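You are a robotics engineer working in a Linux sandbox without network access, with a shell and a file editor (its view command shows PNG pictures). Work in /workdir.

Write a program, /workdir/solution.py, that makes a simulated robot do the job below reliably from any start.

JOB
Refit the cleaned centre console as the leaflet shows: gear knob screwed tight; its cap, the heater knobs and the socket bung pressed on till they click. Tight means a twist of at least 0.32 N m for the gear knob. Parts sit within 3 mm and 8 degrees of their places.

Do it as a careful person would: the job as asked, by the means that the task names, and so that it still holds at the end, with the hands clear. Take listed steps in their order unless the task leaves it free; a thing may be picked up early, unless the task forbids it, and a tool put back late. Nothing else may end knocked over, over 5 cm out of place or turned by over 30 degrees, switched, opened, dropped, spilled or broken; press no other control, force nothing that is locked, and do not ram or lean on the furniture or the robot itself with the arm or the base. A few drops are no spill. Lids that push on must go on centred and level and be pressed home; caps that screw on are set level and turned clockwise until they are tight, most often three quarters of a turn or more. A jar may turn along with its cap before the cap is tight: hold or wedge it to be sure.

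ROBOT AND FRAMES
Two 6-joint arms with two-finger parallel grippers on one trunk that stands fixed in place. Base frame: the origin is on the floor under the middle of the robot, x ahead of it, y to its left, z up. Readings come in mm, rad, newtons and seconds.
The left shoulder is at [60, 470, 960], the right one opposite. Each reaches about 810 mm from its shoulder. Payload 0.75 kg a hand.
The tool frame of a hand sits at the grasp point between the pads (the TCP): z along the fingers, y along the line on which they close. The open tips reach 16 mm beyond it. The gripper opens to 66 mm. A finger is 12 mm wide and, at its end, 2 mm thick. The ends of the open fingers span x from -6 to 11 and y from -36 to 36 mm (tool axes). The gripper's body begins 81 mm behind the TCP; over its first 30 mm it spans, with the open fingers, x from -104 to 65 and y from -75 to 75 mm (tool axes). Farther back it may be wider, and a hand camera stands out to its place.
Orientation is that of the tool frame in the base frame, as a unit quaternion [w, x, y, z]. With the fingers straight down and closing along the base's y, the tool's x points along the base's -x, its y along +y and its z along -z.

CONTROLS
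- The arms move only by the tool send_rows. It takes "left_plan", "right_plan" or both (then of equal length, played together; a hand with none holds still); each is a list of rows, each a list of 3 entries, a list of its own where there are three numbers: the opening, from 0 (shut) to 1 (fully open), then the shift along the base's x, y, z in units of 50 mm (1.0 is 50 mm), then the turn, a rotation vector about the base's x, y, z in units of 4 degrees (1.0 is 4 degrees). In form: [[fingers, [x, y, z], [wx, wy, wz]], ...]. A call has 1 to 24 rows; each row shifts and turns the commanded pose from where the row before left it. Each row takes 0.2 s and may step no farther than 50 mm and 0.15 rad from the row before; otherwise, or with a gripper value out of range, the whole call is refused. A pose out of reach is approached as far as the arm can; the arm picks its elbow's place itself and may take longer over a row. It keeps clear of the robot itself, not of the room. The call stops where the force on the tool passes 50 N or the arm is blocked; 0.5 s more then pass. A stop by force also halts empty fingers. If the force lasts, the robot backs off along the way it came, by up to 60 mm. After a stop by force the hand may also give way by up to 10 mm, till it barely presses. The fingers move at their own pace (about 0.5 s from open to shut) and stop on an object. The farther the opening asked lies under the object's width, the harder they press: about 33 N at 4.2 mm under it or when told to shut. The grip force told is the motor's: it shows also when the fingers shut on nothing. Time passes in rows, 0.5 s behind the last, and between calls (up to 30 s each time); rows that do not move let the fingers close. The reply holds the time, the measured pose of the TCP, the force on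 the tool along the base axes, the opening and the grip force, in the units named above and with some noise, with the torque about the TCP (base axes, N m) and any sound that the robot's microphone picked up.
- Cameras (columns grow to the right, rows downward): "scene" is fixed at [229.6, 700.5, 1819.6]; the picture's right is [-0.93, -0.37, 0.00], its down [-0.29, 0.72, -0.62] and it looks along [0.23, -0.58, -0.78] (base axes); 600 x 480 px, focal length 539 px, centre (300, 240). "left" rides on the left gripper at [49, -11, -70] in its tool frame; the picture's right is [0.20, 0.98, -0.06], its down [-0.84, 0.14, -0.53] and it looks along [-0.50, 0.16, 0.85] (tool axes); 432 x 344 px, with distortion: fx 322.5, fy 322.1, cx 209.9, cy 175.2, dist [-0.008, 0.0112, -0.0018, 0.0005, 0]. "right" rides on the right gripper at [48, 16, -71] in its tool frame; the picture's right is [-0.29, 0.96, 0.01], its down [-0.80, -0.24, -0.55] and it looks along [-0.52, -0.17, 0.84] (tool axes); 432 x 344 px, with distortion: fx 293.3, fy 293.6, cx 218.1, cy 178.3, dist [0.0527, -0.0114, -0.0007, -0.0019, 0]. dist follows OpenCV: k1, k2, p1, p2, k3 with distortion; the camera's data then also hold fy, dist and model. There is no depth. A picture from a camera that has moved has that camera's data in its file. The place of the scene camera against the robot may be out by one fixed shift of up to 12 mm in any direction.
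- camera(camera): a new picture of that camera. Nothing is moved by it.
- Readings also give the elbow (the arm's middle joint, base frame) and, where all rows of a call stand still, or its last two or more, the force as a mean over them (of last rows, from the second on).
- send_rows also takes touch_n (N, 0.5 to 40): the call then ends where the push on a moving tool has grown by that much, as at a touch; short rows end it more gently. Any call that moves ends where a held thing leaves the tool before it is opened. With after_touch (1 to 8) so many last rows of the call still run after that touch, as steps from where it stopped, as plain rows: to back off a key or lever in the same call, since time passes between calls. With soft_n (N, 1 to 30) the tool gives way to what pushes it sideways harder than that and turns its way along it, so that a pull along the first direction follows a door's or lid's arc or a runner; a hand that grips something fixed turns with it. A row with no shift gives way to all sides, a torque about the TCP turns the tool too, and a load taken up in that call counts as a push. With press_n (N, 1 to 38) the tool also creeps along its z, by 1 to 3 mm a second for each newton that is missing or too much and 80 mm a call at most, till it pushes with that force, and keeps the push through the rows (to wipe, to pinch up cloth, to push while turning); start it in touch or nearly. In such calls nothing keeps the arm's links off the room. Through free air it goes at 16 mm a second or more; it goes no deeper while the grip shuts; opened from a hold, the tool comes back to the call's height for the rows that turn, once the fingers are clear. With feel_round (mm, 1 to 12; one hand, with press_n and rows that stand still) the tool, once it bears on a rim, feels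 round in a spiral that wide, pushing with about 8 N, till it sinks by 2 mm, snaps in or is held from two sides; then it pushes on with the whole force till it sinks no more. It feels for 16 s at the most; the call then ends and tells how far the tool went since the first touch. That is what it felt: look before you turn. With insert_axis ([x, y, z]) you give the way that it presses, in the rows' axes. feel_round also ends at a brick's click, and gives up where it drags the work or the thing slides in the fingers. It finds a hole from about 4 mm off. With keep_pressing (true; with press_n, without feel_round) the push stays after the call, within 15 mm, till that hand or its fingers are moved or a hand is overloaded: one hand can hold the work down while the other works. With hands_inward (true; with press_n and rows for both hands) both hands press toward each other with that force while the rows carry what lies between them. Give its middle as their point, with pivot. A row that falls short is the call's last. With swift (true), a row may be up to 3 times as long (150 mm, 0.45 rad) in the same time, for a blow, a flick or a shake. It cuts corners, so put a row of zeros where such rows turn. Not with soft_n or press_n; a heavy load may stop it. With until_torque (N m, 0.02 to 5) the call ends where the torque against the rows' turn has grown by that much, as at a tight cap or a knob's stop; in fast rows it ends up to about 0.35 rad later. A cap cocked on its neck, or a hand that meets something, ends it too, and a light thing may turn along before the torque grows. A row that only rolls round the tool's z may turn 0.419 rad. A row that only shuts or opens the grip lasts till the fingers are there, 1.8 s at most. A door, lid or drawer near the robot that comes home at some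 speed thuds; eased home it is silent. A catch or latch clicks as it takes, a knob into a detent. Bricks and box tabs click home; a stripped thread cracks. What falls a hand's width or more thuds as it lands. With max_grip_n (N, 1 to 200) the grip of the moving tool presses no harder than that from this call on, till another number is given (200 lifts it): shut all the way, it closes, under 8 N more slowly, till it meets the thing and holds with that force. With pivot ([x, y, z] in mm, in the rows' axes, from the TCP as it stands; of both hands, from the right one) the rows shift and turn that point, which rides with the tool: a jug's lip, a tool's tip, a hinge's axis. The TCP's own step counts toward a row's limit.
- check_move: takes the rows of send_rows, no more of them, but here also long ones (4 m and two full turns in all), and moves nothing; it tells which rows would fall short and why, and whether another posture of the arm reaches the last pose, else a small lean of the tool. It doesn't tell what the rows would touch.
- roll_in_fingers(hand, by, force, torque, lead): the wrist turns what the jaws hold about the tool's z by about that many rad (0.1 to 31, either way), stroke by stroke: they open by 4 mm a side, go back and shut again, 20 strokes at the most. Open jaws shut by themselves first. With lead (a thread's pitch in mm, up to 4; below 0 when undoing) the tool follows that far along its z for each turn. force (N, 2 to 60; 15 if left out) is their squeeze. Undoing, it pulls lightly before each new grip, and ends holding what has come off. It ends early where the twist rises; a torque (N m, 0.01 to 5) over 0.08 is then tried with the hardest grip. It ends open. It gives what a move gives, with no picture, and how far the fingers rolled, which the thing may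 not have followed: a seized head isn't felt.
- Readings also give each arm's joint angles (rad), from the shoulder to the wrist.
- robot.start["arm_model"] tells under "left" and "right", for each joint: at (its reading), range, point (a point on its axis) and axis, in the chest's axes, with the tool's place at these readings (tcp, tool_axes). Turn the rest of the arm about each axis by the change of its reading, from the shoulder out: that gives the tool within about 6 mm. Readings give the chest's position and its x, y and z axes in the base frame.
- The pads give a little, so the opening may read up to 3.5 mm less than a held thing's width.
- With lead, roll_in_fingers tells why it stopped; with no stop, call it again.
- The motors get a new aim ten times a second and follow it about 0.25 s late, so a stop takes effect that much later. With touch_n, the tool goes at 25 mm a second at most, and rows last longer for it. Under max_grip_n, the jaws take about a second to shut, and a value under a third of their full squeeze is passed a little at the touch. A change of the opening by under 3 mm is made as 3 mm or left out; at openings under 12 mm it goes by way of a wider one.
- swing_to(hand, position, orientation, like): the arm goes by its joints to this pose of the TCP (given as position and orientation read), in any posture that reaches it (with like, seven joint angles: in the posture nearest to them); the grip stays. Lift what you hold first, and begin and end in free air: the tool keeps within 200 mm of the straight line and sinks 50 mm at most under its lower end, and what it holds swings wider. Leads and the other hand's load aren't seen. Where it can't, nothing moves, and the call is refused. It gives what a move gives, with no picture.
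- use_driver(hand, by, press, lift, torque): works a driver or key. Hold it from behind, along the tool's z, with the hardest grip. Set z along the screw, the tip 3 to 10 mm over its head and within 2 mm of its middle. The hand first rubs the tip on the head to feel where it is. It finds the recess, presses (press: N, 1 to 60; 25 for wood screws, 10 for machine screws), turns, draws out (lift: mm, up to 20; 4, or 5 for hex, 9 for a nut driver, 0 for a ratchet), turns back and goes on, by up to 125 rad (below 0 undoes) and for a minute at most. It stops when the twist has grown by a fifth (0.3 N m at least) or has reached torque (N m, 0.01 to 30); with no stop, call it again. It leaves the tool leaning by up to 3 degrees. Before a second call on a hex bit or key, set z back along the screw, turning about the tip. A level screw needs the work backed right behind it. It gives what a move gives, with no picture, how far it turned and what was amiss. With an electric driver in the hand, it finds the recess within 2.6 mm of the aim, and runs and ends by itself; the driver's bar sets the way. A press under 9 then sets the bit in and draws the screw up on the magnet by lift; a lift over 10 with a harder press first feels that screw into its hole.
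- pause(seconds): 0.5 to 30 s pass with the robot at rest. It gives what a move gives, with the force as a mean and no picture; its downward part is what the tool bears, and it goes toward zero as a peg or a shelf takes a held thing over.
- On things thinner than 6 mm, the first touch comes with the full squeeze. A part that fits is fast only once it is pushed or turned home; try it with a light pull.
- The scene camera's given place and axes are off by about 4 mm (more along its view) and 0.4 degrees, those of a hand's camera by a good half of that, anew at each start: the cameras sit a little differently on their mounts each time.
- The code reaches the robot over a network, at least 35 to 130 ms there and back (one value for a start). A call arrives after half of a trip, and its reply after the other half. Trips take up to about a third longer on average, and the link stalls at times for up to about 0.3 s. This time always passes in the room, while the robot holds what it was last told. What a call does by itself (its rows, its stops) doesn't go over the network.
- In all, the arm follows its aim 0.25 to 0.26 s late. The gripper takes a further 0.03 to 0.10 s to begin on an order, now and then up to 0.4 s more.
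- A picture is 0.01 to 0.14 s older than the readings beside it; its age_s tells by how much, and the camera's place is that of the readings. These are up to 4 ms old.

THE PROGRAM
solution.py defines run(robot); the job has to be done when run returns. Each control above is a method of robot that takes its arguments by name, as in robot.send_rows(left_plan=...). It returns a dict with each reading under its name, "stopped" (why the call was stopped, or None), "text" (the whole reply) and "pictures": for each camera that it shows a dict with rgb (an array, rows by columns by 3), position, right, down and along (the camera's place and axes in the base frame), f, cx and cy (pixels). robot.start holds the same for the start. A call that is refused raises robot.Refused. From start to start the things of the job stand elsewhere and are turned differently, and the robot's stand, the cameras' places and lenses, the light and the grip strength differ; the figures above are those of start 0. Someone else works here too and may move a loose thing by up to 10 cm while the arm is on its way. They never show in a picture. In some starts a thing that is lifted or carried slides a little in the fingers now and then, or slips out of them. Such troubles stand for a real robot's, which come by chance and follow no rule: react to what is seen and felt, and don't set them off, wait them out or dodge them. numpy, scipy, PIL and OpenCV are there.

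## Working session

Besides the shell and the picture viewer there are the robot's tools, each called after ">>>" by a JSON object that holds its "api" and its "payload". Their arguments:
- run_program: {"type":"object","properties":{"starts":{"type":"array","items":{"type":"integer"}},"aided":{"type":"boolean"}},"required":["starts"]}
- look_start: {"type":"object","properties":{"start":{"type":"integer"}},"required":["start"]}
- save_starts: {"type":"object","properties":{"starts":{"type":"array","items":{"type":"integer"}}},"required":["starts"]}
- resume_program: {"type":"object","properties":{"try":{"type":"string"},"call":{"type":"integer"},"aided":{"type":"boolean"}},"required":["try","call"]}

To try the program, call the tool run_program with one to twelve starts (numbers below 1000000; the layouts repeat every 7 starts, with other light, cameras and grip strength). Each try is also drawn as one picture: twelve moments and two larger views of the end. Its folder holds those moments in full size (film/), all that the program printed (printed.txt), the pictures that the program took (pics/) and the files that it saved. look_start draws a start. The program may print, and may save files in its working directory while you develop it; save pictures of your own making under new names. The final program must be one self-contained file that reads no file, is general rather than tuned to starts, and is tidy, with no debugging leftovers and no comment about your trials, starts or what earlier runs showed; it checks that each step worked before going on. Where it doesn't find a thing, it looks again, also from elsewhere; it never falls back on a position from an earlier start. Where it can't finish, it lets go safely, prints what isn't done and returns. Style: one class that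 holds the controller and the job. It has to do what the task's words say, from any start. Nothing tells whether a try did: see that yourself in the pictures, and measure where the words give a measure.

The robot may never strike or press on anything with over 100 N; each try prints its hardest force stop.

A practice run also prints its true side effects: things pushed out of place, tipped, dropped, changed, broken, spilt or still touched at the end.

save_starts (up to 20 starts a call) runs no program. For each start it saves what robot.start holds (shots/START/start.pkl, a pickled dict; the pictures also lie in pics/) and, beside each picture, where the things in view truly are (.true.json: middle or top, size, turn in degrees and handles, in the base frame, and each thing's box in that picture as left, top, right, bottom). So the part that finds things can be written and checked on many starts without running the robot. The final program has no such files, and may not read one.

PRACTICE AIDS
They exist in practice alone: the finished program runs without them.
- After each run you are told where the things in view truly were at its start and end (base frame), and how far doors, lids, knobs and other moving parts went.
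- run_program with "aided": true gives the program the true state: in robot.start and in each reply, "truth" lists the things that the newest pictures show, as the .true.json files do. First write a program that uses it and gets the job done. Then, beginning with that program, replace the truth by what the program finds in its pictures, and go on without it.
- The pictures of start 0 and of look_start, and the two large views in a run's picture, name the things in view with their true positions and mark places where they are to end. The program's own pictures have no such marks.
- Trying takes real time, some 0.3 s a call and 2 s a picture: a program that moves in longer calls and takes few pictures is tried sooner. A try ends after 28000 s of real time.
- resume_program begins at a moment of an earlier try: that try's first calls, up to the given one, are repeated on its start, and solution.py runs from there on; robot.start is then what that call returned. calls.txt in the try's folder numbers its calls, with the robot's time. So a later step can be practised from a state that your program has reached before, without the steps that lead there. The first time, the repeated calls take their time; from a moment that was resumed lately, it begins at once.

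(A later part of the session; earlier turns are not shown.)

```bash
cd /workdir && cat src/d_things.py src/e_arm.py src/k_control.py
```

```text
# ---------------------------------------------------------------- the console and its parts
# Sizes are nominal; one common scale is measured at run time. A part's frame is at the middle of its
# foot. The console's is at the middle of its top face, with x from the heater end to the cup end.

DARK, MID, LIGHT = 0.1, 0.5, 0.8
CONSOLE_HALF = np.array([200.0, 80.0])
CONSOLE_HEIGHT = 45.0
LEVER_X, LEVER_TOP = -35.0, 72.8
THREAD_START, THREAD_END = 68.6, 58.0
HEATER_X, SPINDLE_Y, SPINDLE_TOP = -168.0, 50.0, 11.0
SWITCH_HOLES = [(x, y) for x in (-112.0, 42.0) for y in (42.0, 0.0, -42.0)]
CUP_HOLES = [(105.0, 38.0), (105.0, -38.0)]
COIN_X = 170.0
CHAMFER = 1.25
SNUG, TIGHT, AMPLE = 0.36, 0.55, 0.75  # torques as read, which include about 0.2 N m of the wrist's friction
FIRM_PRESS, HARD_PRESS = 38, 44
POSSIBLE, LIKELY, SURE = 0.48, 0.6, 0.75  # shares of an outline that lie on edges
COLOUR_NAMES = ("white", "red", "orange", "yellow", "green", "blue")


def make_kind(name, solids, widths, tips, sunk=0.0, entry=None, mouth=0.0, fit="loose", bite=4.0, hollow=False):
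    """A kind of part.

    widths: where it is held, across x and y (one if it can be held from any side); tips: height of the
    fingertips; sunk: how much of it its seat hides; entry: how far above its seat it first meets the console;
    mouth: how far it is over the lever by then; fit: loose, click or screw; bite: how far behind the tips the
    fingers bear on it; hollow: it would squash in a grip, so the fingers spread inside it.
    """
    half = np.max([solid.core + solid.corners[:, 0].max() for solid in solids], axis=0)
    crown = solids[-1]
    top = crown.corners[:, 1].argmax()
    return Record(name=name, solids=solids, widths=widths, tips=tips, sunk=sunk, entry=entry or sunk, mouth=mouth, fit=fit,
                  bite=bite, hollow=hollow, half=half, height=crown.corners[top, 1], round=half[0] == half[1], shade=crown.shade[top],
                  open=crown.corners[-1, 1] < crown.corners[top, 1], face=swept(crown, crown.corners[[top]] - [2, 0])[0],
                  lookalikes=[np.eye(4)] + [turn_z(90 * DEG)] * bool(1 < half.max() / half.min() < 1.5),
                  skin=np.vstack([swept(solid, solid.corners)[:, ::2].reshape(-1, 3) for solid in solids]))


SWITCH = make_kind("switch", [
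    make_solid(10.9, 12.9, (0, CHAMFER, DARK), (0.1, CHAMFER, DARK), (0.1, 14.3, DARK), (0, 14.5, DARK)),
    make_solid(9, 11, (0, 14.5, MID), (1.6, 14.5, MID), (2, 15.2, MID), (2, 24.1, MID), (1.73, 25.1, MID), (1, 25.83, MID),
               (0.05, 26.1, MID), (0, 26.1, MID))],
    widths=(22, 26), tips=16, sunk=14)
BUNG = make_kind("socket bung", [
    make_solid(0, 0, (0, 0, MID), (9.1, 0, MID), (10, 0.9, MID), (10, 15.1, DARK), (12.3, 15.1, DARK), (12.3, 27.7, DARK),
               (10, 30, DARK), (7.6, 30, MID), (4.9, 30, DARK), (0, 30, DARK))],
    widths=(24,), tips=18, sunk=15.4, fit="click")
HEATER_KNOB = make_kind("heater knob", [
    make_solid(0, 0, (0, 0, DARK), (15.6, 0, DARK), (16.8, 1.2, DARK), (17.1, 14.6, LIGHT), (17.1, 18.2, DARK), (14.7, 20, DARK),
               (0, 20, DARK))],
    widths=(34,), tips=5, entry=SPINDLE_TOP, fit="click")
COIN_HOLDER = make_kind("coin holder", [
    make_solid(11.1, 43.5, (0, 0, 0.3), (3.4, 0, 0.3), (5.8, 3.2, 0.3), (5.8, 28.3, 0.3), (5.1, 29, 0.45), (3.4, 29, 0.3),
               (3.4, 4.2, 0.3), (3, 3.4, 0.3), (2.2, 3, 0.3), (0, 3, 0.3))],
    widths=(34, 100), tips=18, sunk=16)
CUP_LINER = make_kind("cup liner", [
    make_solid(0, 0, (0, 0, DARK), (27.4, 0, DARK), (29, 1.6, DARK), (29, 44.2, LIGHT), (29, 47.3, DARK), (27.8, 47.4, DARK),
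               (26.1, 47.4, DARK), (26.1, 7.4, DARK), (25.6, 6.4, DARK), (24.6, 5.9, DARK), (0, 5.9, DARK))],
    widths=(52,), tips=37, sunk=36, bite=10, hollow=True)
GAITER = make_kind("gaiter", [
    make_solid(39, 35, (0, 0, MID), (2.7, 0, MID), (2.7, 8.4, LIGHT), (0, 8.4, LIGHT)),
    make_solid(0, 0, (0, 8.4, DARK), (34.8, 8.4, DARK), (29.2, 18.5, DARK), (20.5, 32, DARK), (12.8, 40.5, DARK),
               (12.8, 54, DARK), (5.6, 54, DARK), (5.6, 10, DARK), (0, 10, DARK))],
    widths=(25.6,), tips=42, sunk=6, entry=LEVER_TOP + 6 - 34, mouth=34)
COLLAR = make_kind("collar", [
    make_solid(0, 0, (5.3, 0, MID), (13.9, 0, MID), (15, 1.1, MID), (15, 9.5, LIGHT), (5.3, 9.5, DARK), (5.3, 0, DARK))],
    widths=(30,), tips=1.5, entry=LEVER_TOP - 48)
GEAR_KNOB = make_kind("gear knob", [
    make_solid(0, 0, (0, 0, DARK), (12.4, 0, DARK), (12.8, 0.4, DARK), (12.8, 8.6, DARK), (19.6, 18.3, DARK), (21.9, 25.5, DARK),
               (22, 35.7, DARK), (20.7, 39.3, DARK), (16.1, 46, DARK), (11.3, 46, DARK), (11.3, 39.3, DARK), (0, 39.3, DARK))],
    widths=(44,), tips=16, entry=LEVER_TOP - THREAD_START, fit="screw", bite=13)
KNOB_CAP = make_kind("knob cap", [
    make_solid(0, 0, (0, 0, MID), (7.1, 0, MID), (10, 2.9, MID), (10, 5.5, MID), (15, 5.5, MID), (15.5, 6, MID),
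               (15.5, 13.4, LIGHT), (14.1, 15.1, LIGHT), (0, 15.1, LIGHT))],
    widths=(31,), tips=8, sunk=6, fit="click")
KINDS = (SWITCH, BUNG, HEATER_KNOB, COIN_HOLDER, CUP_LINER, GAITER, COLLAR, GEAR_KNOB, KNOB_CAP)

# The leaflet's steps in their order, each with its parts and their seats on the console.
STEPS = ([(SWITCH, x, y, -SWITCH.sunk) for x, y in SWITCH_HOLES[:3]],
         [(SWITCH, x, y, -SWITCH.sunk) for x, y in SWITCH_HOLES[3:]],
         [(BUNG, HEATER_X, 0, -BUNG.sunk)] + [(HEATER_KNOB, HEATER_X, y, 0) for y in (SPINDLE_Y, -SPINDLE_Y)],
         [(CUP_LINER, x, y, -CUP_LINER.sunk) for x, y in CUP_HOLES] + [(COIN_HOLDER, COIN_X, 0, -COIN_HOLDER.sunk)],
         [(GAITER, LEVER_X, 0, -GAITER.sunk)],
         [(COLLAR, LEVER_X, 0, GAITER.height - GAITER.sunk)],
         [(GEAR_KNOB, LEVER_X, 0, THREAD_END)],
         [(KNOB_CAP, LEVER_X, 0, THREAD_END + GEAR_KNOB.height - KNOB_CAP.sunk)])

HOLE_EDGES = np.vstack([circle(HEATER_X, 0, 0, 10.3, 24, bright=-1), oblong(COIN_X, 0, 0, 17.75, 50.65, 1.5, 4, bright=-1),
                        oblong(LEVER_X, 0, 0, 43.1, 39.1, 1.5, 4, bright=-1, weight=0.5)]
                       + [oblong(x, y, 0, 11.55, 13.55, 1.5, 3, bright=-1) for x, y in SWITCH_HOLES]
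                       + [circle(x, y, 0, 29.35, 48, bright=-1) for x, y in CUP_HOLES])
RIM_EDGES = oblong(0, 0, 0, *CONSOLE_HALF, 14, 5, weight=0.5)
DOT_EDGES = np.vstack([circle(HEATER_X + 21 * np.cos(angle), y + 21 * np.sin(angle), 0.2, 1.2, 4, weight=0.7)
                       for y in (-SPINDLE_Y, SPINDLE_Y) for angle in np.linspace(-25, 205, 8) * DEG])


def console_outline(eye):
    """The edges of the empty console that show from the eye."""
    holes, rim = HOLE_EDGES.copy(), RIM_EDGES.copy()
    near_side = slant(holes, eye)[:, None] > 1
    holes[:, :3] += CHAMFER * np.where(near_side, outward(holes), -UP)
    rim[:, 6] = slant(rim, eye) > 0.1
    rows = [holes, rim, DOT_EDGES, rod_sides(LEVER_X, 0, 10, 70, 5, eye, weight=0.5)]
    for y in (-SPINDLE_Y, SPINDLE_Y):
        rows += [rod_sides(HEATER_X, y, 3, 10, 3.2, eye, weight=0.5), circle(HEATER_X, y, SPINDLE_TOP, 2.8, 10, bright=1, weight=0.5)]
    return np.vstack(rows)


def rigid(edges):
    return lambda eye: edges


def doubt_of(kind, covariance):
    """The covariance of a part's pose; the yaw of a round one cannot be seen and is left alone."""
    keep = np.array([1, 1, 1, 1, 1, not kind.round])
    return covariance * np.outer(keep, keep)


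def scaled(outline, scale):
    return lambda eye: outline(eye / scale) * [scale, scale, scale, 1, 1, 1, 1, 1]


def part_outline(kind, scale, seated=False):
    def outline(eye):
        edges = solids_outline(kind.solids, eye)
        return edges[edges[:, 2] > kind.sunk + 0.4] if seated else edges
    return scaled(outline, scale)


# The leaflet is a board on a stand. Its frame is at the middle of its lower edge, with y up the sheet.
LEAFLET_HALF, LEAFLET_HEIGHT = 216.5, 311.0
LEAFLET_SLOPE = as_pose([0, 0, 0, 60 * DEG, 0, 0])
PLAN_MIDDLE, PLAN_SCALE = np.array([126.8, 43.6]), 0.36
PLAN_SWITCHES = PLAN_MIDDLE + PLAN_SCALE * np.array(SWITCH_HOLES)
PLAN_RIM = oblong(*PLAN_MIDDLE, 0, *PLAN_SCALE * CONSOLE_HALF, 5, 4, bright=-1)
PLAN_EDGES = np.vstack([PLAN_RIM] + [oblong(x, y, 0, 3.9, 4.6, 1, bright=1, weight=0.5) for x, y in PLAN_SWITCHES])
LEAFLET_EDGES = np.vstack([PLAN_RIM, oblong(0, LEAFLET_HEIGHT / 2, 0, LEAFLET_HALF, LEAFLET_HEIGHT / 2, 0, 14, bright=1),
                           polygon([(-103, 42), (32, 10), (42, 59), (-94, 85)], 5, bright=-1),
                           polygon([(-208, 217), (-119, 198), (-113, 229), (-202, 246)], 5, bright=-1)])


# ---------------------------------------------------------------- the arms

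SHOULDERS = {"left": np.array([60.0, 470.0, 960.0]), "right": np.array([60.0, -470.0, 960.0])}
BENCH_MIDDLE = np.array([530.0, 0.0, 740.0])  # only where the first search is centred
ELBOW_AHEAD, UPPER_ARM, FOREARM, HAND = 60.0, 300.0, 300.0, 199.8
LOWEST_ANGLES = np.array([-2.0, -1.2, 0.56, -1.6, 0.1, -2.9])
HIGHEST_ANGLES = np.array([2.0, 1.21, 2.7, 1.6, 2.1, 2.9])
JOINT_PLAY = np.array([4.5, 13.5, 7.5, 2.8, 2.5, 4.2]) / 1000
JOINT_STIFFNESS = np.array([300, 300, 300, 80, 80, 80]) * 1000.0
ARM_WEIGHTS = (14.3, 4.9, 2.2)
FULL_GAP = 66.0
LEANS = np.r_[0:44:4, 44:57:2] * DEG


def arm_frames(hand, angles):
    """The poses of elbow, wrist and tool at these joint angles: waist, shoulder, elbow, forearm roll, wrist pitch and roll."""
    elbow = shift(*SHOULDERS[hand]) @ turn_z(angles[0]) @ turn_y(angles[1]) @ shift(ELBOW_AHEAD, 0, UPPER_ARM) @ turn_y(angles[2])
    wrist = elbow @ shift(z=FOREARM) @ turn_z(angles[3]) @ turn_y(angles[4]) @ turn_z(angles[5])
    return elbow, wrist, wrist @ shift(z=HAND)


def arm_pose(hand, angles):
    return arm_frames(hand, angles)[2]


def joint_give(angles, weights):
    """How far each joint gives under weights (N) that hang at the elbow, the wrist and the tool."""
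    energy = [np.array(arm_frames("left", angles + 1e-4 * step))[:, 2, 3] @ weights for step in np.eye(7, 6)]
    return (energy[6] - energy[:6]) / 1e-4 / JOINT_STIFFNESS


def arm_angles(hand, pose):
    """The joint angles for a pose of the tool; out of reach, those of the stretched arm."""
    wrist = pose[:3, 3] - HAND * pose[:3, 2] - SHOULDERS[hand]
    upper, crank = np.hypot(ELBOW_AHEAD, UPPER_ARM), np.arctan2(ELBOW_AHEAD, UPPER_ARM)
    bend = np.arccos(np.clip((wrist @ wrist - upper ** 2 - FOREARM ** 2) / (2 * upper * FOREARM), -1, 1))
    waist = np.arctan2(wrist[1], wrist[0])
    shoulder = (np.arctan2(norm(wrist[:2]), wrist[2]) - crank
                - np.arctan2(FOREARM * np.sin(bend), upper + FOREARM * np.cos(bend)))
    m = (turn_z(waist) @ turn_y(shoulder + bend + crank)).T @ pose
    return np.array([waist, shoulder, bend + crank, np.arctan2(m[1, 2], m[0, 2]), np.arccos(np.clip(m[2, 2], -1, 1)),
                     np.arctan2(m[2, 1], -m[2, 0])])


def true_pose(hand, angles, errors):
    """Where the tool truly is at read angles; errors: six of the joints, then a shift of the arm's base."""
    return shift(*errors[6:9]) @ arm_pose(hand, angles + errors[:6])


def leaning_tool(point, heading, lean):
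    """The tool at a point, fingers down but leaning so that they point towards the heading; they close level."""
    return shift(*point) @ turn_z(heading) @ turn_y(-lean) @ FINGERS_DOWN


def bearing(hand, point):
    return np.arctan2(point[1] - SHOULDERS[hand][1], point[0] - SHOULDERS[hand][0])


def rows_between(first, second, opening):
    """Rows of allowed length that take the commanded pose from the first to the second."""
    travel = second[:3, 3] - first[:3, 3]
    turn = first[:3, :3] @ as_step(inverse(first) @ second)[3:]
    count = int(max(norm(travel) / 48, norm(turn) / 0.145)) + 1
    return [[float(opening), (travel / (50 * count)).tolist(), (turn / (4 * DEG * count)).tolist()]] * count


def gripper_balls(gap):
    """Balls (middle and radius, in the tool's frame) that stand for the fingers, the camera and the gripper's body."""
    back = np.array([0, 4, 9, 15, 22, 30, 40, 52, 66, 82.0])
    fingers = [np.column_stack([x, side * (gap / 2 + y), 16 - back, 0 * back]) for side in (-1, 1)
               for x in (-1.8 - 0.36 * back, np.minimum(8.1 + 0.21 * back, 26)) for y in (0.1 * back, 2 + 0.44 * back)]
    camera = [(x, y, -73, 10) for x in (40, 55) for y in (-24, -8, 8, 24)]
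    body = [(x, y, z, 12) for x in np.linspace(-93, 54, 10) for y in np.linspace(-64, 64, 9) for z in (-92, -112, -132)
            if z == -92 or x in (-93, 54) or abs(y) == 64]
    return np.vstack(fingers + [camera, body])


def block(pose, half, top, corner=0.0):
    """An upright obstacle: a rounded rectangle up to a height."""
    return np.array([*pose[:2, 3], yaw_of(pose), half[0] - corner, half[1] - corner, corner, top])


def block_distances(blocks, points):
    """How far each point is from the nearest block."""
    x, y, yaw, half_x, half_y, corner, top = np.array(blocks).T[:, :, None]
    dx, dy = points[:, 0] - x, points[:, 1] - y
    along = np.abs(dx * np.cos(yaw) + dy * np.sin(yaw)) - half_x
    across = np.abs(dy * np.cos(yaw) - dx * np.sin(yaw)) - half_y
    aside = np.hypot(np.maximum(along, 0), np.maximum(across, 0)) + np.minimum(np.maximum(along, across), 0) - corner
    above = points[:, 2] - top
    return (np.hypot(np.maximum(aside, 0), np.maximum(above, 0)) + np.minimum(np.maximum(aside, above), 0)).min(0)


# ---------------------------------------------------------------- self-calibration
# The estimate holds, for each arm, nine errors (see true_pose) and six of its camera's mount, then
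# the console's x, y, z and yaw and the scale of all things.

ARM_ERRORS = {"left": slice(0, 9), "right": slice(15, 24)}
MOUNT_ERRORS = {"left": slice(9, 15), "right": slice(24, 30)}
ARM_DOUBT = [0.8 * DEG, 0.45 * DEG, 0.45 * DEG, 3 * DEG, 2 * DEG, 3.5 * DEG, 5, 5, 4, 3, 3, 4] + [0.25 * DEG] * 3
FIRST_DOUBT = np.array(2 * ARM_DOUBT + [25, 25, 25, 3 * DEG, 0.06])
SLIDING = np.diag([0] * 30 + [1, 1, 0, 1 / 150, 0]) ** 2


def console_pose(estimate):
    return shift(*estimate[30:33]) @ turn_z(estimate[33])


def foreseen(sighting, estimate):
    """The pose in which a hand's camera should see its fingers or the console, at the size it was sought."""
    camera = as_pose(estimate[MOUNT_ERRORS[sighting.hand]]) @ sighting.mount
    if sighting.angles is None:
        return inverse(camera)
    pose = inverse(true_pose(sighting.hand, sighting.angles, estimate[ARM_ERRORS[sighting.hand]]) @ camera) @ console_pose(estimate)
    pose[:3, 3] *= sighting.scale / estimate[34]
    return pose


def linearised(sighting, estimate):
    """How far a sighting is from what is foreseen, and how the latter follows the estimate."""
    back = inverse(foreseen(sighting, estimate))
    jacobian = np.zeros((6, len(estimate)))
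    for index in np.r_[ARM_ERRORS[sighting.hand], MOUNT_ERRORS[sighting.hand], 30:35]:
        nudged = estimate.copy()
        nudged[index] += 1e-5
        jacobian[:, index] = as_step(back @ foreseen(sighting, nudged)) / 1e-5
    return as_step(back @ sighting.pose), jacobian


def updated(estimate, doubt, sighting, about):
    """One step of a Kalman filter, linearised about a given estimate."""
    miss, jacobian = linearised(sighting, about)
    doubt = doubt + SLIDING * sighting.slide ** 2
    gain = np.linalg.solve(jacobian @ doubt @ jacobian.T + sighting.noise, jacobian @ doubt).T
    keep = np.eye(len(estimate)) - gain @ jacobian
    return estimate + gain @ (miss - jacobian @ (estimate - about)), keep @ doubt @ keep.T + gain @ sighting.noise @ gain.T


# ---------------------------------------------------------------- the controller and the job

class ConsoleFitter:
    """Drives both arms and refits the console."""

    def __init__(self, robot):
        self.robot = robot
        self.readings = dict(robot.start)
        self.first_estimate = np.array([0.0] * 30 + [0, 0, 0, 0, 1])
        self.estimate, self.doubt = self.first_estimate.copy(), np.diag(FIRST_DOUBT ** 2)
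        self.sightings = []
        self.slide = 0.0
        self.sounds = ""
        self.parts = []
        self.fixtures = []
        self.screens = []
        self.ground = np.empty((0, 3))
        self.arms = {}
        for hand in SHOULDERS:
            mount = inverse(self.read_pose(hand)) @ make_view(robot.start["pictures"][hand]).stated
            command = arm_pose(hand, self.angles(hand) - joint_give(self.angles(hand), ARM_WEIGHTS))
            self.arms[hand] = Record(command=command, heading=np.zeros(6), gap=FULL_GAP, mount=mount, greys=[],
                                     part=None, hold=None, grip=None, origin=None, parked=False)

    # ------------------------------------------------------------ what is known

    @property
    def scale(self):
        return self.estimate[34]

    @property
    def table(self):
        return self.estimate[32] - CONSOLE_HEIGHT * self.scale

    @property
    def clicked(self):
        return self.sounds.rfind("snap") > self.sounds.rfind("pop")

    def bench(self, margin=0):
        return block(np.eye(4), (2000, 2000), self.table + margin)

    def on_console(self, x=0.0, y=0.0, z=0.0):
        return console_pose(self.estimate) @ shift(x * self.scale, y * self.scale, z * self.scale)

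    def read_pose(self, hand):
        pose = shift(*self.readings[hand + "_position"])
        pose[:3, :3] = Rotation.from_quat(np.roll(self.readings[hand + "_orientation"], -1)).as_matrix()
        return pose

    def angles(self, hand):
        return arm_angles(hand, self.read_pose(hand))

    def gap(self, hand):
        return self.readings[hand + "_finger_gap"]

    def push(self, hand):
        return self.readings[hand + "_force"][2]

    def tool(self, hand, angles=None):
        """The tool's true pose, now or at these read angles."""
        return true_pose(hand, self.angles(hand) if angles is None else angles, self.estimate[ARM_ERRORS[hand]])

    def angles_for(self, hand, pose):
        """The angles that are read when the tool truly is at this pose."""
        errors = self.estimate[ARM_ERRORS[hand]]
        return arm_angles(hand, shift(*-errors[6:]) @ pose) - errors[:6]

    def mount(self, hand):
        return as_pose(self.estimate[MOUNT_ERRORS[hand]]) @ self.arms[hand].mount

    def reaches(self, hand, pose):
        angles = self.angles_for(hand, pose)
        return bool(np.all((angles > LOWEST_ANGLES) & (angles < HIGHEST_ANGLES - 0.02)))

    def skin(self, part, pose=None):
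        return carry(part.pose if pose is None else pose, part.kind.skin * self.scale)

    def obstacles(self, ignored=None):
        """Blocks for everything that stands on the table."""
        lever = self.on_console(LEVER_X, 0, LEVER_TOP)
        blocks = self.fixtures + [block(self.on_console(), CONSOLE_HALF * self.scale, self.estimate[32], 12),
                                  block(lever, (6, 6), lever[2, 3], 6)]
        for y in (-SPINDLE_Y, SPINDLE_Y):
            spindle = self.on_console(HEATER_X, y, SPINDLE_TOP)
            blocks.append(block(spindle, (4, 4), spindle[2, 3], 4))
        for part in self.parts:
            if not (part is ignored or part.lost or any(part is arm.part for arm in self.arms.values())):
                half = part.kind.half * self.scale
                blocks.append(block(part.pose, half, self.skin(part)[:, 2].max(), half[0] * part.kind.round))
        return blocks

    def room(self, pose, balls, blocks):
        """The least distance of balls that ride on the tool from the blocks."""
        return (block_distances(blocks, carry(pose, balls[:, :3])) - balls[:, 3]).min()

    # ------------------------------------------------------------ moving

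    def send(self, hand, commands, **options):
        """Takes the commanded pose through these poses; tells whether all rows ran."""
        arm, rows = self.arms[hand], []
        for command in commands:
            rows += rows_between(arm.command, command, arm.gap / FULL_GAP)
            arm.command = command
        arm.parked = False
        for first in range(0, len(rows), 24):
            reply = self.robot.send_rows(**{hand + "_plan": rows[first:first + 24]}, **options)
            self.readings.update(reply)
            self.sounds += reply.get("heard", "")
            if reply["stopped"]:
                arm.command = self.read_pose(hand)
                return False
        return True

    def follow(self, hand, path, learn=0.7, press=0.0, **options):
        """Goes through joint angles, leading each joint by its sag and its friction; what is missed is made up next time."""
        arm, commands = self.arms[hand], []
        start = last = self.angles(hand)
        for angles in path:
            moves = np.abs(angles - last) > 0.0006
            arm.heading = np.where(moves, np.sign(angles - last), arm.heading)
            last = np.where(moves, angles, last)
            commands.append(arm_pose(hand, angles - joint_give(angles, ARM_WEIGHTS - press * UP) + JOINT_PLAY * arm.heading))
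        done = self.send(hand, commands, **options)
        if done:
            reached = self.read_pose(hand)
            meant = arm_pose(hand, self.angles(hand) + learn * (path[-1] - self.angles(hand)) * (last != start))
            missed = as_step(inverse(meant) @ reached)
            arm.command = arm.command @ as_pose(missed / max(1, norm(missed[:3]) / 8, norm(missed[3:]) / 0.04))
        return done

    def glide(self, hand, goal, pace=10.0, **options):
        """Goes straight to a pose, by so many mm a row."""
        start = self.tool(hand)
        step = as_step(inverse(start) @ goal)
        count = int(max(norm(step[:3]), 200 * norm(step[3:])) / pace) + 1
        return self.follow(hand, [self.angles_for(hand, blend(start, goal, (n + 1) / count)) for n in range(count)], **options)

    def miss(self, hand, goal, way, point=(0, 0, 12)):
        """How far a point that rides on the tool still has to go along a way, and how far it is to the side."""
        offset = carry(self.tool(hand), point) - carry(goal, point)
        return -offset @ way, offset - (offset @ way) * way

    def swung(self, hand, way, aside):
        """The commanded pose moved across a way by the wrist alone, whose joints stick least."""
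        x, y, _ = np.linalg.solve(np.column_stack([self.tool(hand)[:3, :2], way]), aside) / HAND
        return self.arms[hand].command @ shift(z=-HAND) @ as_pose([0, 0, 0, -y, x, 0]) @ shift(z=HAND)

    def nudge(self, hand, way, length, aside=(0, 0, 0)):
        return self.send(hand, [shift(*way * length) @ self.swung(hand, way, aside)])

    def stir(self, hand, radius):
        """Takes the fingertips once round a small level circle."""
        commands = [self.swung(hand, -UP, point) for point in circle(0, 0, 0, radius, 8)[:, :3]]
        return self.send(hand, commands + [self.arms[hand].command])

    def creep(self, hand, goal, way, point=(0, 0, 12), within=0.8):
        """Goes the last millimetres to a pose in small, corrected steps; tells whether it got there."""
        spare = self.miss(hand, goal, way, point)[0] + 9
        for _ in range(12):
            ahead, aside = self.miss(hand, goal, way, point)
            if spare < 0 or ahead < 1.2 and norm(aside) < within or ahead < -2.5:
                break
            length = np.clip(0.6 * ahead, 1.5, 6) if ahead > 1.2 else 0
            spare -= length
            if not self.nudge(hand, way, length, -0.6 * aside * (norm(aside) > 0.4)):
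                return False
        return self.miss(hand, goal, way, point)[0] < 3

    def lean_on(self, hand, rest, force):
        """Presses down with about this force, from a commanded pose at which the tool just touches."""
        return self.send(hand, [arm_pose(hand, arm_angles(hand, rest) + joint_give(self.angles(hand), (0, 0, force)))] * 2)

    def ease(self, hand):
        """Takes the push off, but not so far that the hand would pull."""
        for _ in range(4):
            if self.push(hand) > 7:
                self.lean_on(hand, self.arms[hand].command, 0.9 * (5 - self.push(hand)))

    def unload(self, hand):
        """Takes the push off till the tool begins to rise."""
        self.ease(hand)
        start = self.tool(hand)[2, 3]
        for _ in range(8):
            if self.tool(hand)[2, 3] > start + 0.4 or not self.nudge(hand, UP, 2):
                break

    def raised(self, hand, pose, height):
        """The pose lifted to a height, and drawn towards the shoulder as far as the arm's reach needs."""
        pose = shift(z=max(height - pose[2, 3], 0)) @ pose
        inward = shift(*3 * unit((SHOULDERS[hand] - pose[:3, 3])[:2]))
        for _ in range(80):
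            if self.angles_for(hand, pose)[2] > LOWEST_ANGLES[2] - 0.03:
                break
            pose = inward @ pose
        return pose

    def travel(self, hand, goal):
        """Goes to a pose by the lowest way that keeps well clear of everything."""
        for other, arm in self.arms.items():
            if other != hand and not arm.parked:
                self.park(other)
        return self.hop(hand, goal)

    def hop(self, hand, goal):
        arm, start = self.arms[hand], self.tool(hand)
        balls = gripper_balls(max(arm.gap, self.gap(hand)))
        if arm.part:
            balls = np.vstack([balls, np.pad(self.skin(arm.part, arm.hold), ((0, 0), (0, 1)))])
        blocks = self.obstacles() + [self.bench()]
        ends = [(pose[:3, 3], self.room(pose, balls, blocks) - 4) for pose in (start, goal)]
        for height in min(start[2, 3], goal[2, 3]) + np.arange(0, 226, 25):
            stops = [self.angles_for(hand, pose) for pose in
                     (start, self.raised(hand, start, height), self.raised(hand, goal, height), goal)]
            path = []
            for first, second in zip(stops, stops[1:]):
                step = as_step(inverse(self.tool(hand, first)) @ self.tool(hand, second))
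                count = int(max(norm(step[:3]) / 28, norm(step[3:]) / 0.1) + 1.5)
                path += [first + (second - first) * np.sin(np.pi / 2 * (n + 1) / count) ** 2 for n in range(count)]
            if all(self.room(pose, balls, blocks) > min(25, *(room + 0.15 * norm(pose[:3, 3] - end) for end, room in ends))
                   for pose in (self.tool(hand, angles) for angles in path)):
                break
        return self.follow(hand, path, learn=0.5)

    def park(self, hand):
        """Takes an arm out of the other's way and out of the scene camera's view."""
        point = SHOULDERS[hand] * [1, 1.2, 1] + [250, 0, 70]
        self.hop(hand, leaning_tool(point, 0, 0))
        self.arms[hand].parked = True

    def set_gap(self, hand, gap, **options):
        arm = self.arms[hand]
        arm.gap = float(np.clip(gap, 0, FULL_GAP))
        self.send(hand, [arm.command] * 3, **options)
```

```bash
cd /workdir && cat src/l_look.py src/m_plan.py
```

```text
    # ------------------------------------------------------------ looking

    def look(self, hand):
        """A picture from a hand's camera, placed in the room, with the fingers masked."""
        view = make_view(self.robot.camera(camera=hand)["pictures"][hand])
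        view.hand, view.angles, view.gap = hand, arm_angles(hand, view.stated @ inverse(self.arms[hand].mount)), self.gap(hand)
        view.pose = self.tool(hand, view.angles) @ self.mount(hand)
        if self.arms[hand].part:
            self.arms[hand].part.pose = self.tool(hand) @ self.arms[hand].hold
        elif sum(s.hand == hand and s.angles is None for s in self.sightings) < 6:
            self.sight_fingers(view)
        for hull in finger_hulls(view.gap):
            blot(view, view.free, carry(inverse(self.mount(hand)), hull), 4)
        return view

    def hidden(self, view, parts):
        """The view's mask less these parts."""
        free = view.free.copy()
        for part in parts:
            if not part.lost:
                blot(view, free, carry(inverse(view.pose), self.skin(part)), 4)
        return free

    def learn(self, view, sighting):
        """Takes a sighting into the estimate; while there are few, all are gone through anew."""
        self.sightings.append(sighting)
        if sum(s.hand == view.hand for s in self.sightings) > 12:
            self.estimate, self.doubt = updated(self.estimate, self.doubt, sighting, self.estimate)
        else:
            for _ in range(2):
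                about, self.estimate, self.doubt = self.estimate, self.first_estimate, np.diag(FIRST_DOUBT ** 2)
                for earlier in self.sightings:
                    self.estimate, self.doubt = updated(self.estimate, self.doubt, earlier, about)
        view.pose = self.tool(view.hand, view.angles) @ self.mount(view.hand)
        for part in self.parts:
            if part.fitted:
                part.pose = self.on_console(*part.seat)

    def sight_fingers(self, view):
        """Measures where the camera sits from the outline of the fingers."""
        outline, expected = rigid(finger_outline(view.gap)), inverse(self.mount(view.hand))
        poses = [shift(*depth * unit(expected[:3, 3])) @ expected for depth in range(-12, 13, 4)]
        fit = max((best_fit(view, outline, [pose], spread(3, 3, 3, 0.3, 0.3, 0.3), 36) for pose in poses), key=lambda fit: fit.support)
        if fit.support > 0.6:
            noise = np.linalg.inv(fit.info + np.linalg.inv(spread(9, 9, 9, 1, 1, 1))) + spread(0.15, 0.15, 0.3, 0.1, 0.1, 0.1)
            self.learn(view, Record(hand=view.hand, angles=None, mount=self.arms[view.hand].mount, pose=fit.pose,
                                    noise=noise, slide=0))

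    def console_edges(self, view):
        """The edges of the console and of the parts fitted so far that should show in a view."""
        expected = inverse(view.pose) @ self.on_console()
        eye = inverse(expected)[:3, 3]
        edges = scaled(console_outline, self.scale)(eye)
        pixels = project(view, carry(expected, edges[:, :3]))
        rows = [edges[usable(view, pixels, self.hidden(view, self.parts)) | ~usable(view, pixels)]]
        for part in self.parts:
            if part.fitted:
                foot = np.array(part.seat) * self.scale
                rows.append(part_outline(part.kind, self.scale, True)(eye - foot) * ([1] * 7 + [0.3]) + np.pad(foot, (0, 5)))
        return np.vstack(rows)

    def sight_console(self, view):
        """Measures the console in a hand's picture, which calibrates that arm; tells whether it was seen."""
        expected = inverse(view.pose) @ self.on_console()
        sighting = Record(hand=view.hand, angles=view.angles, mount=self.arms[view.hand].mount, pose=expected,
                          scale=self.scale, slide=self.slide + 0.05)
        from_tool = adjoint(inverse(self.mount(view.hand) @ expected))
        flex = from_tool @ spread(0.3, 0.3, 0.3, 0.12, 0.12, 0.12) @ from_tool.T
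        jacobian = linearised(sighting, self.estimate)[1]
        doubt = jacobian @ (self.doubt + SLIDING * self.slide ** 2) @ jacobian.T + flex
        outline, free = rigid(self.console_edges(view)), self.hidden(view, [part for part in self.parts if not part.fitted])
        loose = 9 * doubt + spread(3, 3, 3, 1, 1, 1)
        slides = [expected @ shift(x, y) for x, y in itertools.product((0, -3, 3), repeat=2)]
        fit = max((fit_edges(view, outline, pose, loose, expected=expected, free=free) for pose in slides), key=lambda f: f.count)
        pushed = spread(9, 9, 0, 0, 0, 3)
        for share in (1.5, 0.6, 0.2):
            if fit.support < 0.7:
                poses = [expected] + scatter(expected if share > 1 else fit.pose, share * (doubt + pushed), 100)
                fit = max(fit, best_fit(view, outline, poses, loose + pushed, 70, 8, free), key=lambda f: f.count)
        if fit.support < 0.55 or fit.count < 50:
            return False
        sighting.pose, sighting.noise = fit.pose, np.linalg.inv(fit.info + np.linalg.inv(100 * loose)) + flex
        miss = as_step(inverse(expected) @ fit.pose)
        if miss @ np.linalg.solve(doubt + sighting.noise, miss) > 25:
            sighting.slide += 5.0
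        self.slide = 0.0
        self.learn(view, sighting)
        top = project(view, carry(fit.pose, RIM_EDGES[:, :3] * [0.98, 0.93, 0] * self.scale))
        self.arms[view.hand].greys += sample(view.soft, top[usable(view, top, free)][::4]).tolist()
        return True

    def glance(self, hand, point, distance, turn):
        """A look from elsewhere, after which the hand comes back."""
        start = self.tool(hand)
        view = self.look_at(hand, point, distance, turn=turn)
        self.travel(hand, self.raised(hand, start, start[2, 3] + 13))
        self.glide(hand, start)
        return view

    def watch_console(self, view):
        """Measures the console in a picture or, failing that, from farther off."""
        if self.sight_console(view):
            return
        for x, distance, turn in ((0, 220, 0), (0, 280, 0), (100, 280, 25), (-100, 280, -25)):
            if self.sight_console(self.glance(view.hand, self.on_console(x)[:3, 3], distance, turn)):
                view.pose = self.tool(view.hand, view.angles) @ self.mount(view.hand)
                return
            self.slide += 10
        raise RuntimeError("the console could no longer be seen")

    def grey(self, hand):
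        """The console's colour as a hand's camera shows it."""
        return np.median(self.arms[hand].greys, axis=0)

    def colour(self, view, kind, pose):
        """The colour of a part's top (pose: in the camera's frame), with the console's grey as one."""
        pixels = project(view, carry(pose, kind.face * self.scale))
        shown = usable(view, pixels)
        return np.median(sample(view.rgb, pixels[shown | ~shown.any()]), axis=0) / self.grey(view.hand)

    def looks_like(self, part, colour):
        """Whether a colour suits a part."""
        if part.kind is not SWITCH:
            return {DARK: colour.mean() < 0.95, LIGHT: colour.mean() > 0.8}.get(part.kind.shade, True)
        if part.colour is None:
            return colour.max() > 0.7
        known = np.array([other.colour for other in self.parts if other.kind is SWITCH and other.colour is not None])
        return colour.max() > 0.7 and abs(tint(colour) - tint(part.colour)) < abs(tint(colour) - tint(known)).min() + 0.2

    def overlap(self, thing, other):
        return norm(thing.pose[:2, 3] - other.pose[:2, 3]) < 0.8 * self.scale * (thing.kind.half.min() + other.kind.half.min())

    def clashes(self, part, pose):
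        """Whether another loose part is known to stand there."""
        return any(self.overlap(Record(kind=part.kind, pose=pose), other)
                   for other in self.parts if other is not part and not other.lost and not other.fitted)

    def measure(self, view, part, doubt, radius):
        """Fits a part near where it is thought to be; tells whether it is there."""
        outline, doubt = part_outline(part.kind, self.scale), doubt_of(part.kind, doubt)
        fit = max((best_fit(view, outline, [inverse(view.pose) @ part.pose @ turn], doubt, radius, 3) for turn in part.kind.lookalikes),
                  key=lambda fit: fit.support)
        if fit.support < 0.5 or fit.seen < 0.35 or self.clashes(part, view.pose @ fit.pose):
            return False
        if not self.looks_like(part, self.colour(view, part.kind, fit.pose)):
            return False
        part.pose = view.pose @ fit.pose
        return True

    def holds(self, hand):
        return abs(self.gap(hand) - self.arms[hand].grip.held) < 8

    def check_hold(self, hand):
        """Measures how the part sits in the fingers; gives the picture, or nothing if the part is gone."""
        arm, view = self.arms[hand], self.look(hand)
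        kind, expected = arm.part.kind, inverse(self.mount(hand)) @ arm.hold
        pads = inverse(arm.hold) @ inverse(arm.grip.pose) @ arm.grip.contact
        outline, turn = part_outline(kind, self.scale), adjoint(pads)
        fit = fit_edges(view, outline, expected, doubt_of(kind, turn @ spread(0.5, 0.4, 0.6, 0.5, 0.8, 0.6) @ turn.T))
        for pivot in (0, -15, 15, -30, 30):
            pose = expected @ pads @ turn_y(pivot * DEG) @ inverse(pads)
            slid = best_fit(view, outline, [pose], doubt_of(kind, turn @ spread(3, 0.6, 5, 1, 8, 2) @ turn.T), 30)
            fit = slid if slid.support > fit.support + 0.1 else fit
            if fit.support > 0.65:
                break
        if fit.support < 0.35 or not self.holds(hand):
            return None
        arm.hold = self.mount(hand) @ fit.pose
        arm.part.pose = self.tool(hand) @ arm.hold
        return view


    # ------------------------------------------------------------ choosing grips

    def grip(self, kind, heading, lean):
        """A way to hold a part: where the fingers bear on it and the tool's pose, in the part's frame, and their gaps."""
        width = kind.widths[round(heading / (90 * DEG) + 1) % len(kind.widths)] * self.scale
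        held, loose, firm = (width - 16, width - 30, width + 4) if kind.hollow else (width - 1, width + 13, 0)
        rise = kind.bite if kind.hollow else 5 * np.sin(lean) + kind.bite * np.cos(lean)
        contact = turn_z(heading) @ shift(z=kind.tips * self.scale + rise)
        return Record(contact=contact, pose=contact @ leaning_tool((0, 0, 0), 0, lean) @ shift(-3, 0, kind.bite - 16),
                      held=held, loose=loose, firm=firm, heading=heading, lean=lean)

    def strain(self, hand, poses, balls, blocks):
        """How awkward some poses of the tool are; infinite if one is out of reach or in something's way."""
        angles = []
        for pose in poses:
            angles.append(self.angles_for(hand, pose))
            if np.any(angles[-1] < LOWEST_ANGLES) or np.any(angles[-1] > HIGHEST_ANGLES):
                return np.inf
        room = min(self.room(pose, balls, blocks) for pose in poses)
        if room < 0:
            return np.inf
        _, shoulder, elbow, twist, pitch, roll = min(angles, key=lambda a: a[2])
        return (6 * np.exp(-room / 3) + 4 * np.exp((shoulder - HIGHEST_ANGLES[1]) / 0.015)
                + 2 * np.exp((LOWEST_ANGLES[2] - elbow) / 0.12) + 3 * np.exp(-pitch / 0.25) + 0.2 * twist ** 2 + 0.1 * roll ** 2)

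    def feasible(self, hand, pose):
        """Whether a hand that holds a part can go to a pose."""
        return self.strain(hand, [shift(z=3) @ pose], gripper_balls(self.gap(hand)), self.obstacles() + [self.bench()]) < np.inf

    def plan(self, part, start, end, entry=0.0, limit=np.inf):
        """The easiest way, cheaper than a limit, for one hand to bring a part from one pose to another; a round part may be turned."""
        kind, blocks = part.kind, self.obstacles(part) + [self.bench()]
        count = 24 if len(kind.widths) == 1 else 4
        spanned = [self.grip(kind, 2 * np.pi * n / count, 0).loose < FULL_GAP for n in range(count)]
        barred = np.where((kind.round | np.eye(count, dtype=bool)) & spanned, 0, np.inf)
        best, height = Record(cost=limit, hand=None), entry and entry + kind.mouth * self.scale
        for lean, hand in itertools.product(LEANS, self.arms):
            toll = 4 * lean ** 2 + 12 * lean ** 4 * (entry > 0 and kind.fit == "click")
            distance = max(norm((pose[:3, 3] - SHOULDERS[hand])[:2]) for pose in (start, end))
            if toll > best.cost or distance > UPPER_ARM + FOREARM + 220 * np.sin(lean) + 20:
                continue
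            radial = (bearing(hand, start[:3, 3]) - yaw_of(start)) * (count > 4)
            grips = [self.grip(kind, radial + 2 * np.pi * n / count, lean) for n in range(count)]
            taking, leaving = np.zeros((2, count))
            for n, grip in enumerate(grips):
                balls, first, last = gripper_balls(grip.loose), start @ grip.pose, end @ grip.pose
                taking[n] = self.strain(hand, [shift(z=4) @ first, first @ shift(z=-15), first @ shift(z=-30)], balls, blocks)
                leaving[n] = self.strain(hand, [shift(z=4) @ last, shift(z=height + 12) @ last, last @ shift(z=-30)], balls, blocks)
            costs = toll + taking[:, None] + leaving + barred
            take, leave = np.unravel_index(costs.argmin(), costs.shape)
            if costs.min() < best.cost:
                best = Record(cost=costs.min(), hand=hand, grip=grips[take], entry=entry, height=height,
                              end=end @ turn_z(grips[leave].heading - grips[take].heading))
        return best

    def resting_spots(self, part):
        """Free spots of the bench, well apart, that are nearest to both hands."""
        spots = grid((450, 0, self.table), (250, 300), 10)
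        spots = spots[block_distances(self.obstacles(part), spots + UP) > norm(part.kind.half) * self.scale + 20]
        spots = spots[depth_inside(self.ground, spots) > norm(part.kind.half) * self.scale + 10]
        chosen = []
        for spot in sorted(spots, key=lambda spot: max(norm(spot - shoulder) for shoulder in SHOULDERS.values())):
            if all(norm(spot - other) > 35 for other in chosen):
                chosen.append(spot)
        return chosen[:6]

    def route(self, part):
        """A part's next move: to its seat, or to a spot where it can be taken anew, mostly by the other hand."""
        seat = self.on_console(*part.seat[:2], THREAD_START if part.kind.fit == "screw" else part.seat[2])
        entry = part.kind.entry * self.scale
        best = self.plan(part, part.pose, seat, entry)
        limit = best.cost - 2.5
        turns = [0] if part.kind.round else range(-60, 61, 20)
        for spot, turn in itertools.product(self.resting_spots(part) if limit > 1 else [], turns):
            rest = shift(*spot) @ turn_z(yaw_of(seat) + turn * DEG)
            second = self.plan(part, rest, seat, entry, limit)
            first = self.plan(part, part.pose, rest, 0, limit - second.cost) if second.hand else second
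            if first.hand:
                best, limit = first, first.cost + second.cost
        return best
```

```bash
cd /workdir && cat src/n_survey.py
```

```text
    # ------------------------------------------------------------ finding things

    def viewpoint(self, hand, point, distance, turn=0, lean=-15):
        """A pose from which a hand's camera looks at a point, as steeply as the arm's reach allows."""
        balls, blocks, eye = gripper_balls(FULL_GAP), self.obstacles() + [self.bench(40)], self.mount(hand)[:3, 3]
        for extra, lean in itertools.product((0, 60, 150, 300), range(lean, 46, 3)):
            pose = leaning_tool((0, 0, 0), bearing(hand, point) + turn * DEG, lean * DEG)
            pose[:3, 3] = point - carry(pose, eye + unit([20, 0, 0] - eye) * (distance + extra))
            if self.reaches(hand, pose) and self.room(pose, balls, blocks) > 20:
                return pose
        return None

    def look_at(self, hand, point, distance, **how):
        pose = self.viewpoint(hand, point, distance, **how)
        if pose is not None:
            self.travel(hand, pose)
        return self.look(hand)

    def overviews(self, first):
        """The given view and then, one by one, views of the bench's middle from both hands."""
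        yield first
        for y, (hand, shoulder) in itertools.product((0.4, 0.1), SHOULDERS.items()):
            self.travel(hand, leaning_tool((340, y * shoulder[1], 1070), -np.sign(shoulder[1]) * 1.7 * y, 5 * DEG))
            yield self.look(hand)

    def find_console(self, first):
        """Sets the first estimate of the console's place and of the scale."""
        places = grid(BENCH_MIDDLE + CONSOLE_HEIGHT * UP, (180, 300), 7)
        for view in self.overviews(first):
            for yaw in (-90, 90):
                fits = []
                for size in (0.94, 1.0, 1.06):
                    outline, rests = scaled(console_outline, size), [turn_z((yaw + turn) * DEG) for turn in range(-44, 45, 4)]
                    fits += [(fit_edges(view, outline, inverse(view.pose) @ pose, spread(40, 40, 40, 1, 1, 3), (8, 5, 3, 2)), size)
                             for pose in best_places([view], outline, rests, places, 3, 2)]
                fit, size = max(fits, key=lambda item: item[0].count * item[0].support)
                if fit.support > 0.62 and fit.seen > 0.4:
                    pose, gain = settled(view, view.pose @ fit.pose @ shift(z=-CONSOLE_HEIGHT * size), BENCH_MIDDLE[2])
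                    self.first_estimate[30:] = *pose[:3, 3] + CONSOLE_HEIGHT * size * gain * UP, yaw_of(pose), size * gain
                    self.estimate = self.first_estimate.copy()
                    return
        raise RuntimeError("the console was not found")

    def calibrate(self, hand):
        """Looks at the console from several postures, which tells how the arm's readings are off."""
        end = min((-1, 1), key=lambda side: norm(self.on_console(100 * side)[:3, 3] - SHOULDERS[hand]))
        count = 0
        for x, distance, turn, lean, gap in ((130, 230, 0, 0, 66), (150, 150, 50, 0, 44), (150, 150, -50, 0, 66),
                                             (90, 230, 0, 25, 34), (110, 200, 25, 10, 66), (110, 200, -25, 10, 66)):
            self.arms[hand].gap = gap
            point = self.on_console(end * x)[:3, 3]
            count += self.sight_console(self.look_at(hand, point, distance if count else 280, turn=turn, lean=lean))
            if count == 4:
                break
        self.arms[hand].gap = FULL_GAP
        if count < 3:
            raise RuntimeError(f"the {hand} hand's camera could not measure the console")

    def place_scene_camera(self, view):
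        """Corrects the scene camera's pose so that it sees the console where the hands measured it."""
        fit = best_fit(view, scaled(console_outline, self.scale), [inverse(view.pose) @ self.on_console()],
                       spread(30, 30, 20, 0.5, 0.5, 0.7), 40)
        if fit.support > 0.6:
            view.pose = self.on_console() @ inverse(fit.pose)

    def find_leaflet(self, first):
        """The leaflet's pose and scale; from then on the hands keep clear of it."""
        places = grid(self.on_console(0, 0, -CONSOLE_HEIGHT)[:3, 3] + [250, 0, 0], (230, 330), 7)
        rests = [turn_z(yaw * DEG) @ LEAFLET_SLOPE for yaw in range(-134, -45, 4)]
        for view in self.overviews(first):
            fit = max((fit_edges(view, rigid(LEAFLET_EDGES), inverse(view.pose) @ pose, spread(30, 30, 30, 1.5, 3, 2), (8, 6, 4, 2))
                       for pose in best_places([view], rigid(LEAFLET_EDGES), rests, places, 3, 4)), key=lambda f: f.count)
            if fit.support > 0.6 and fit.seen > 0.4:
                pose, size = settled(view, view.pose @ fit.pose, self.table)
                for up in range(0, int(LEAFLET_HEIGHT * size), 25):
                    foot = shift(*carry(pose, (0, up, 0))) @ turn_z(yaw_of(pose))
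                    self.fixtures.append(block(foot @ shift(y=30), (LEAFLET_HALF * size + 3, 30), foot[2, 3] + 20))
                self.screens.append(carry(pose, LEAFLET_EDGES[:, :3] * size))
                return pose, size
        raise RuntimeError("the leaflet was not found")

    def nearer_hands(self, point):
        return sorted(self.arms, key=lambda hand: norm(point - SHOULDERS[hand]))

    def read_leaflet(self, leaflet, size):
        """The colours that the leaflet's view from above shows in the switch holes."""
        middle = shift(*PLAN_MIDDLE * size)
        point, doubt = (leaflet @ middle)[:3, 3], adjoint(middle) @ spread(15, 15, 15, 2, 2, 2) @ adjoint(middle).T
        faces = size * np.array([oblong(x, y, 0, 2.9, 3.5, 0, 1)[:, :3] for x, y in PLAN_SWITCHES])
        for hand, (distance, turn) in itertools.product(self.nearer_hands(point), ((170, 0), (220, -15), (280, 15))):
            view = self.look_at(hand, point, distance, turn=turn, lean=21)
            poses = [inverse(view.pose) @ leaflet @ shift(z=depth) for depth in (0, -10, 10, -20, 20)]
            fit = best_fit(view, scaled(rigid(PLAN_EDGES), size), poses, doubt, 60, 4)
            pixels = project(view, carry(fit.pose, faces))
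            if fit.support > 0.65 and usable(view, pixels).all():
                return np.median(sample(view.rgb, pixels), axis=1)
        raise RuntimeError("the leaflet could not be read")

    def bench_places(self, pitch):
        """Points of the bench round the console where nothing is known to stand."""
        places = carry(self.on_console(z=-CONSOLE_HEIGHT), grid((0, 40, 0), (560, 300), pitch))
        reach = np.min([norm((places - shoulder)[:, :2], axis=1) for shoulder in SHOULDERS.values()], axis=0)
        return places[(reach < 790) & (places[:, 0] > 220) & (block_distances(self.obstacles(), places + UP) > 8 + pitch / 2)]

    def scan(self, hand, point, distance=300, **how):
        """A look at the bench round a point, without the console and the leaflet; notes where it shows bare bench."""
        view = self.look_at(hand, point, distance, **how)
        view.range = 560
        body = RIM_EDGES[:, :3] * self.scale
        for screen in self.screens + [carry(self.on_console(), np.vstack([body, body - CONSOLE_HEIGHT * self.scale * UP]))]:
            blot(view, view.free, carry(inverse(view.pose), screen), 2)
        red, green, blue = np.moveaxis(view.soft / self.grey(hand), 2, 0)
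        places, bare = self.bench_places(10), (green > 0.5) & (green > 0.88 * np.maximum(red, blue))
        self.ground = np.vstack([self.ground, places[margins(view, places, [bare])[0] > 10]])
        return view

    def rate(self, views, kind, pose):
        """A thing of some kind near a pose: where exactly it stands, its colour and how well it fits the views."""
        outline, doubt = part_outline(kind, self.scale), doubt_of(kind, spread(4, 4, 1.5, 0.3, 0.3, 8))
        thing, fits = Record(kind=kind, pose=pose, colour=np.zeros(3), score=0), []
        for view in views:
            poses = [inverse(view.pose) @ pose @ turn_z(turn * DEG) for turn in ([0] if kind.round else (0, -5, 5))]
            if usable(view, project(view, poses[0][:3, 3])) and norm(poses[0][:3, 3]) < view.range:
                fits.append((view, best_fit(view, outline, poses, doubt, 6, 1, reaches=(4, 2))))
        weights = np.array([fit.seen * (fit.seen > 0.5) * (300 / norm(fit.pose[:3, 3])) ** 2 for _, fit in fits])
        supports = weights * [fit.support for _, fit in fits]
        if supports.any():
            view, fit = fits[supports.argmax()]
            thing.pose, thing.score = upright(view.pose @ fit.pose), supports.sum() / (weights.sum() + 0.08)
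            thing.colour = np.average([self.colour(view, kind, fit.pose) for view, fit in fits], axis=0, weights=supports)
        return thing

    def candidates(self, views, kind, places, count):
        """The likeliest things of one kind among some places."""
        rests = [turn_z(yaw_of(self.on_console()) + turn * DEG) for turn in ([0] if kind.round else np.arange(-82.5, 90, 15))]
        poses = best_places(views, part_outline(kind, self.scale), rests, places, 2, count)
        return [self.rate(views, kind, pose @ turn) for pose in poses for turn in kind.lookalikes]

    def share(self, parts, things):
        """Pairs of a part and a thing that may be it, each at a spot of its own, such that they match best in all."""
        things, spots = sorted(things, key=lambda thing: -thing.score), {}
        for thing in things:
            spots.setdefault(next(n for n, other in enumerate(things) if self.overlap(thing, other)), []).append(thing)
        choices = [[next((thing for thing in spot if thing.kind is part.kind and self.looks_like(part, thing.colour)
                          and not self.clashes(part, thing.pose)), Record(score=0)) for spot in spots.values()] for part in parts]
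        gains = np.array([[max(thing.score - POSSIBLE, 0) for thing in row] for row in choices])
        return [(parts[row], choices[row][column]) for row, column in zip(*linear_sum_assignment(-gains)) if gains[row, column]]

    def identify(self, views):
        """Finds lost parts in some views, with a closer look at those in doubt."""
        bench, lost, things = self.bench_places(3.5), [part for part in self.parts if part.lost], []
        bench = bench[depth_inside(self.ground, bench) > -5]
        for kind in KINDS:
            count = sum(part.kind is kind for part in lost)
            places = bench[busy(views, bench + kind.height * UP, kind.half.max() + 6)] if count else []
            if len(places):
                things += self.candidates(views, kind, places, 2 * count + 5)
        checked = []
        while doubtful := [thing for _, thing in self.share(lost, things) if thing.score < SURE and id(thing) not in checked]:
            point = doubtful[0].pose[:3, 3]
            views = views + [self.scan(self.nearer_hands(point)[0], point, 200)]
            for thing in [thing for thing in things if self.overlap(thing, doubtful[0])]:
                vars(thing).update(vars(self.rate(views, thing.kind, thing.pose)))
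                checked.append(id(thing))
        for part, thing in self.share(lost, [thing for thing in things if thing.score > LIKELY]):
            part.pose, part.lost = thing.pose, False
            part.colour = thing.colour if part.colour is None else part.colour

    def search_bench(self):
        """Looks over the whole bench round the console, then again from other sides, till no part is missing."""
        for turn in (0, 30, -30):
            views = []
            for hand in self.arms:
                unseen = np.array([place for place in self.bench_places(35) if self.nearer_hands(place)[0] == hand])
                while len(unseen):
                    distances = norm(unseen[:, None] - unseen, axis=2)
                    best = np.maximum(120 - distances, 0).sum(1).argmax()
                    views.append(self.scan(hand, unseen[best], turn=turn))
                    unseen = unseen[(margins(views[-1], unseen + 15 * UP, [True])[0] < 15) & (distances[best] > 60)]
            self.identify(views)
            if not any(part.lost for part in self.parts):
                return

    def search(self, part):
        """Looks for a part that is not where it was: near by at first, then everywhere."""
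        point, views = np.array([*part.pose[:2, 3], self.table]), []
        hand = self.nearer_hands(point)[0]
        for offsets in ([(0, 0)], [(0, 70), (70, 0), (0, -70), (-70, 0)]):
            views += [self.scan(hand, point + (x, y, 0)) for x, y in offsets]
            self.identify(views)
            if not part.lost:
                return
        self.search_bench()
        if part.lost:
            raise RuntimeError(f"the {part.name} was not found")

    def survey(self):
        """Calibrates the arms, finds all parts and reads where the switches go."""
        for hand in self.arms:
            self.park(hand)
        overview = make_view(self.robot.camera(camera="scene")["pictures"]["scene"])
        self.find_console(overview)
        for hand in self.arms:
            self.calibrate(hand)
        self.place_scene_camera(overview)
        wanted = self.read_leaflet(*self.find_leaflet(overview))
        self.parts = [Record(step=step, name=kind.name, kind=kind, seat=seat, pose=self.on_console(), colour=None, lost=True,
                             fitted=False) for step, parts in enumerate(STEPS) for kind, *seat in parts]
        self.search_bench()
        switches = self.parts[:len(wanted)]
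        if any(switch.lost for switch in switches):
            raise RuntimeError("not all switches were found")
        for name, hole, index in zip(COLOUR_NAMES, colour_order(wanted), colour_order([switch.colour for switch in switches])):
            self.parts[hole] = switches[index]
            switches[index].name, switches[index].seat[:2] = name + " switch", SWITCH_HOLES[hole]
```

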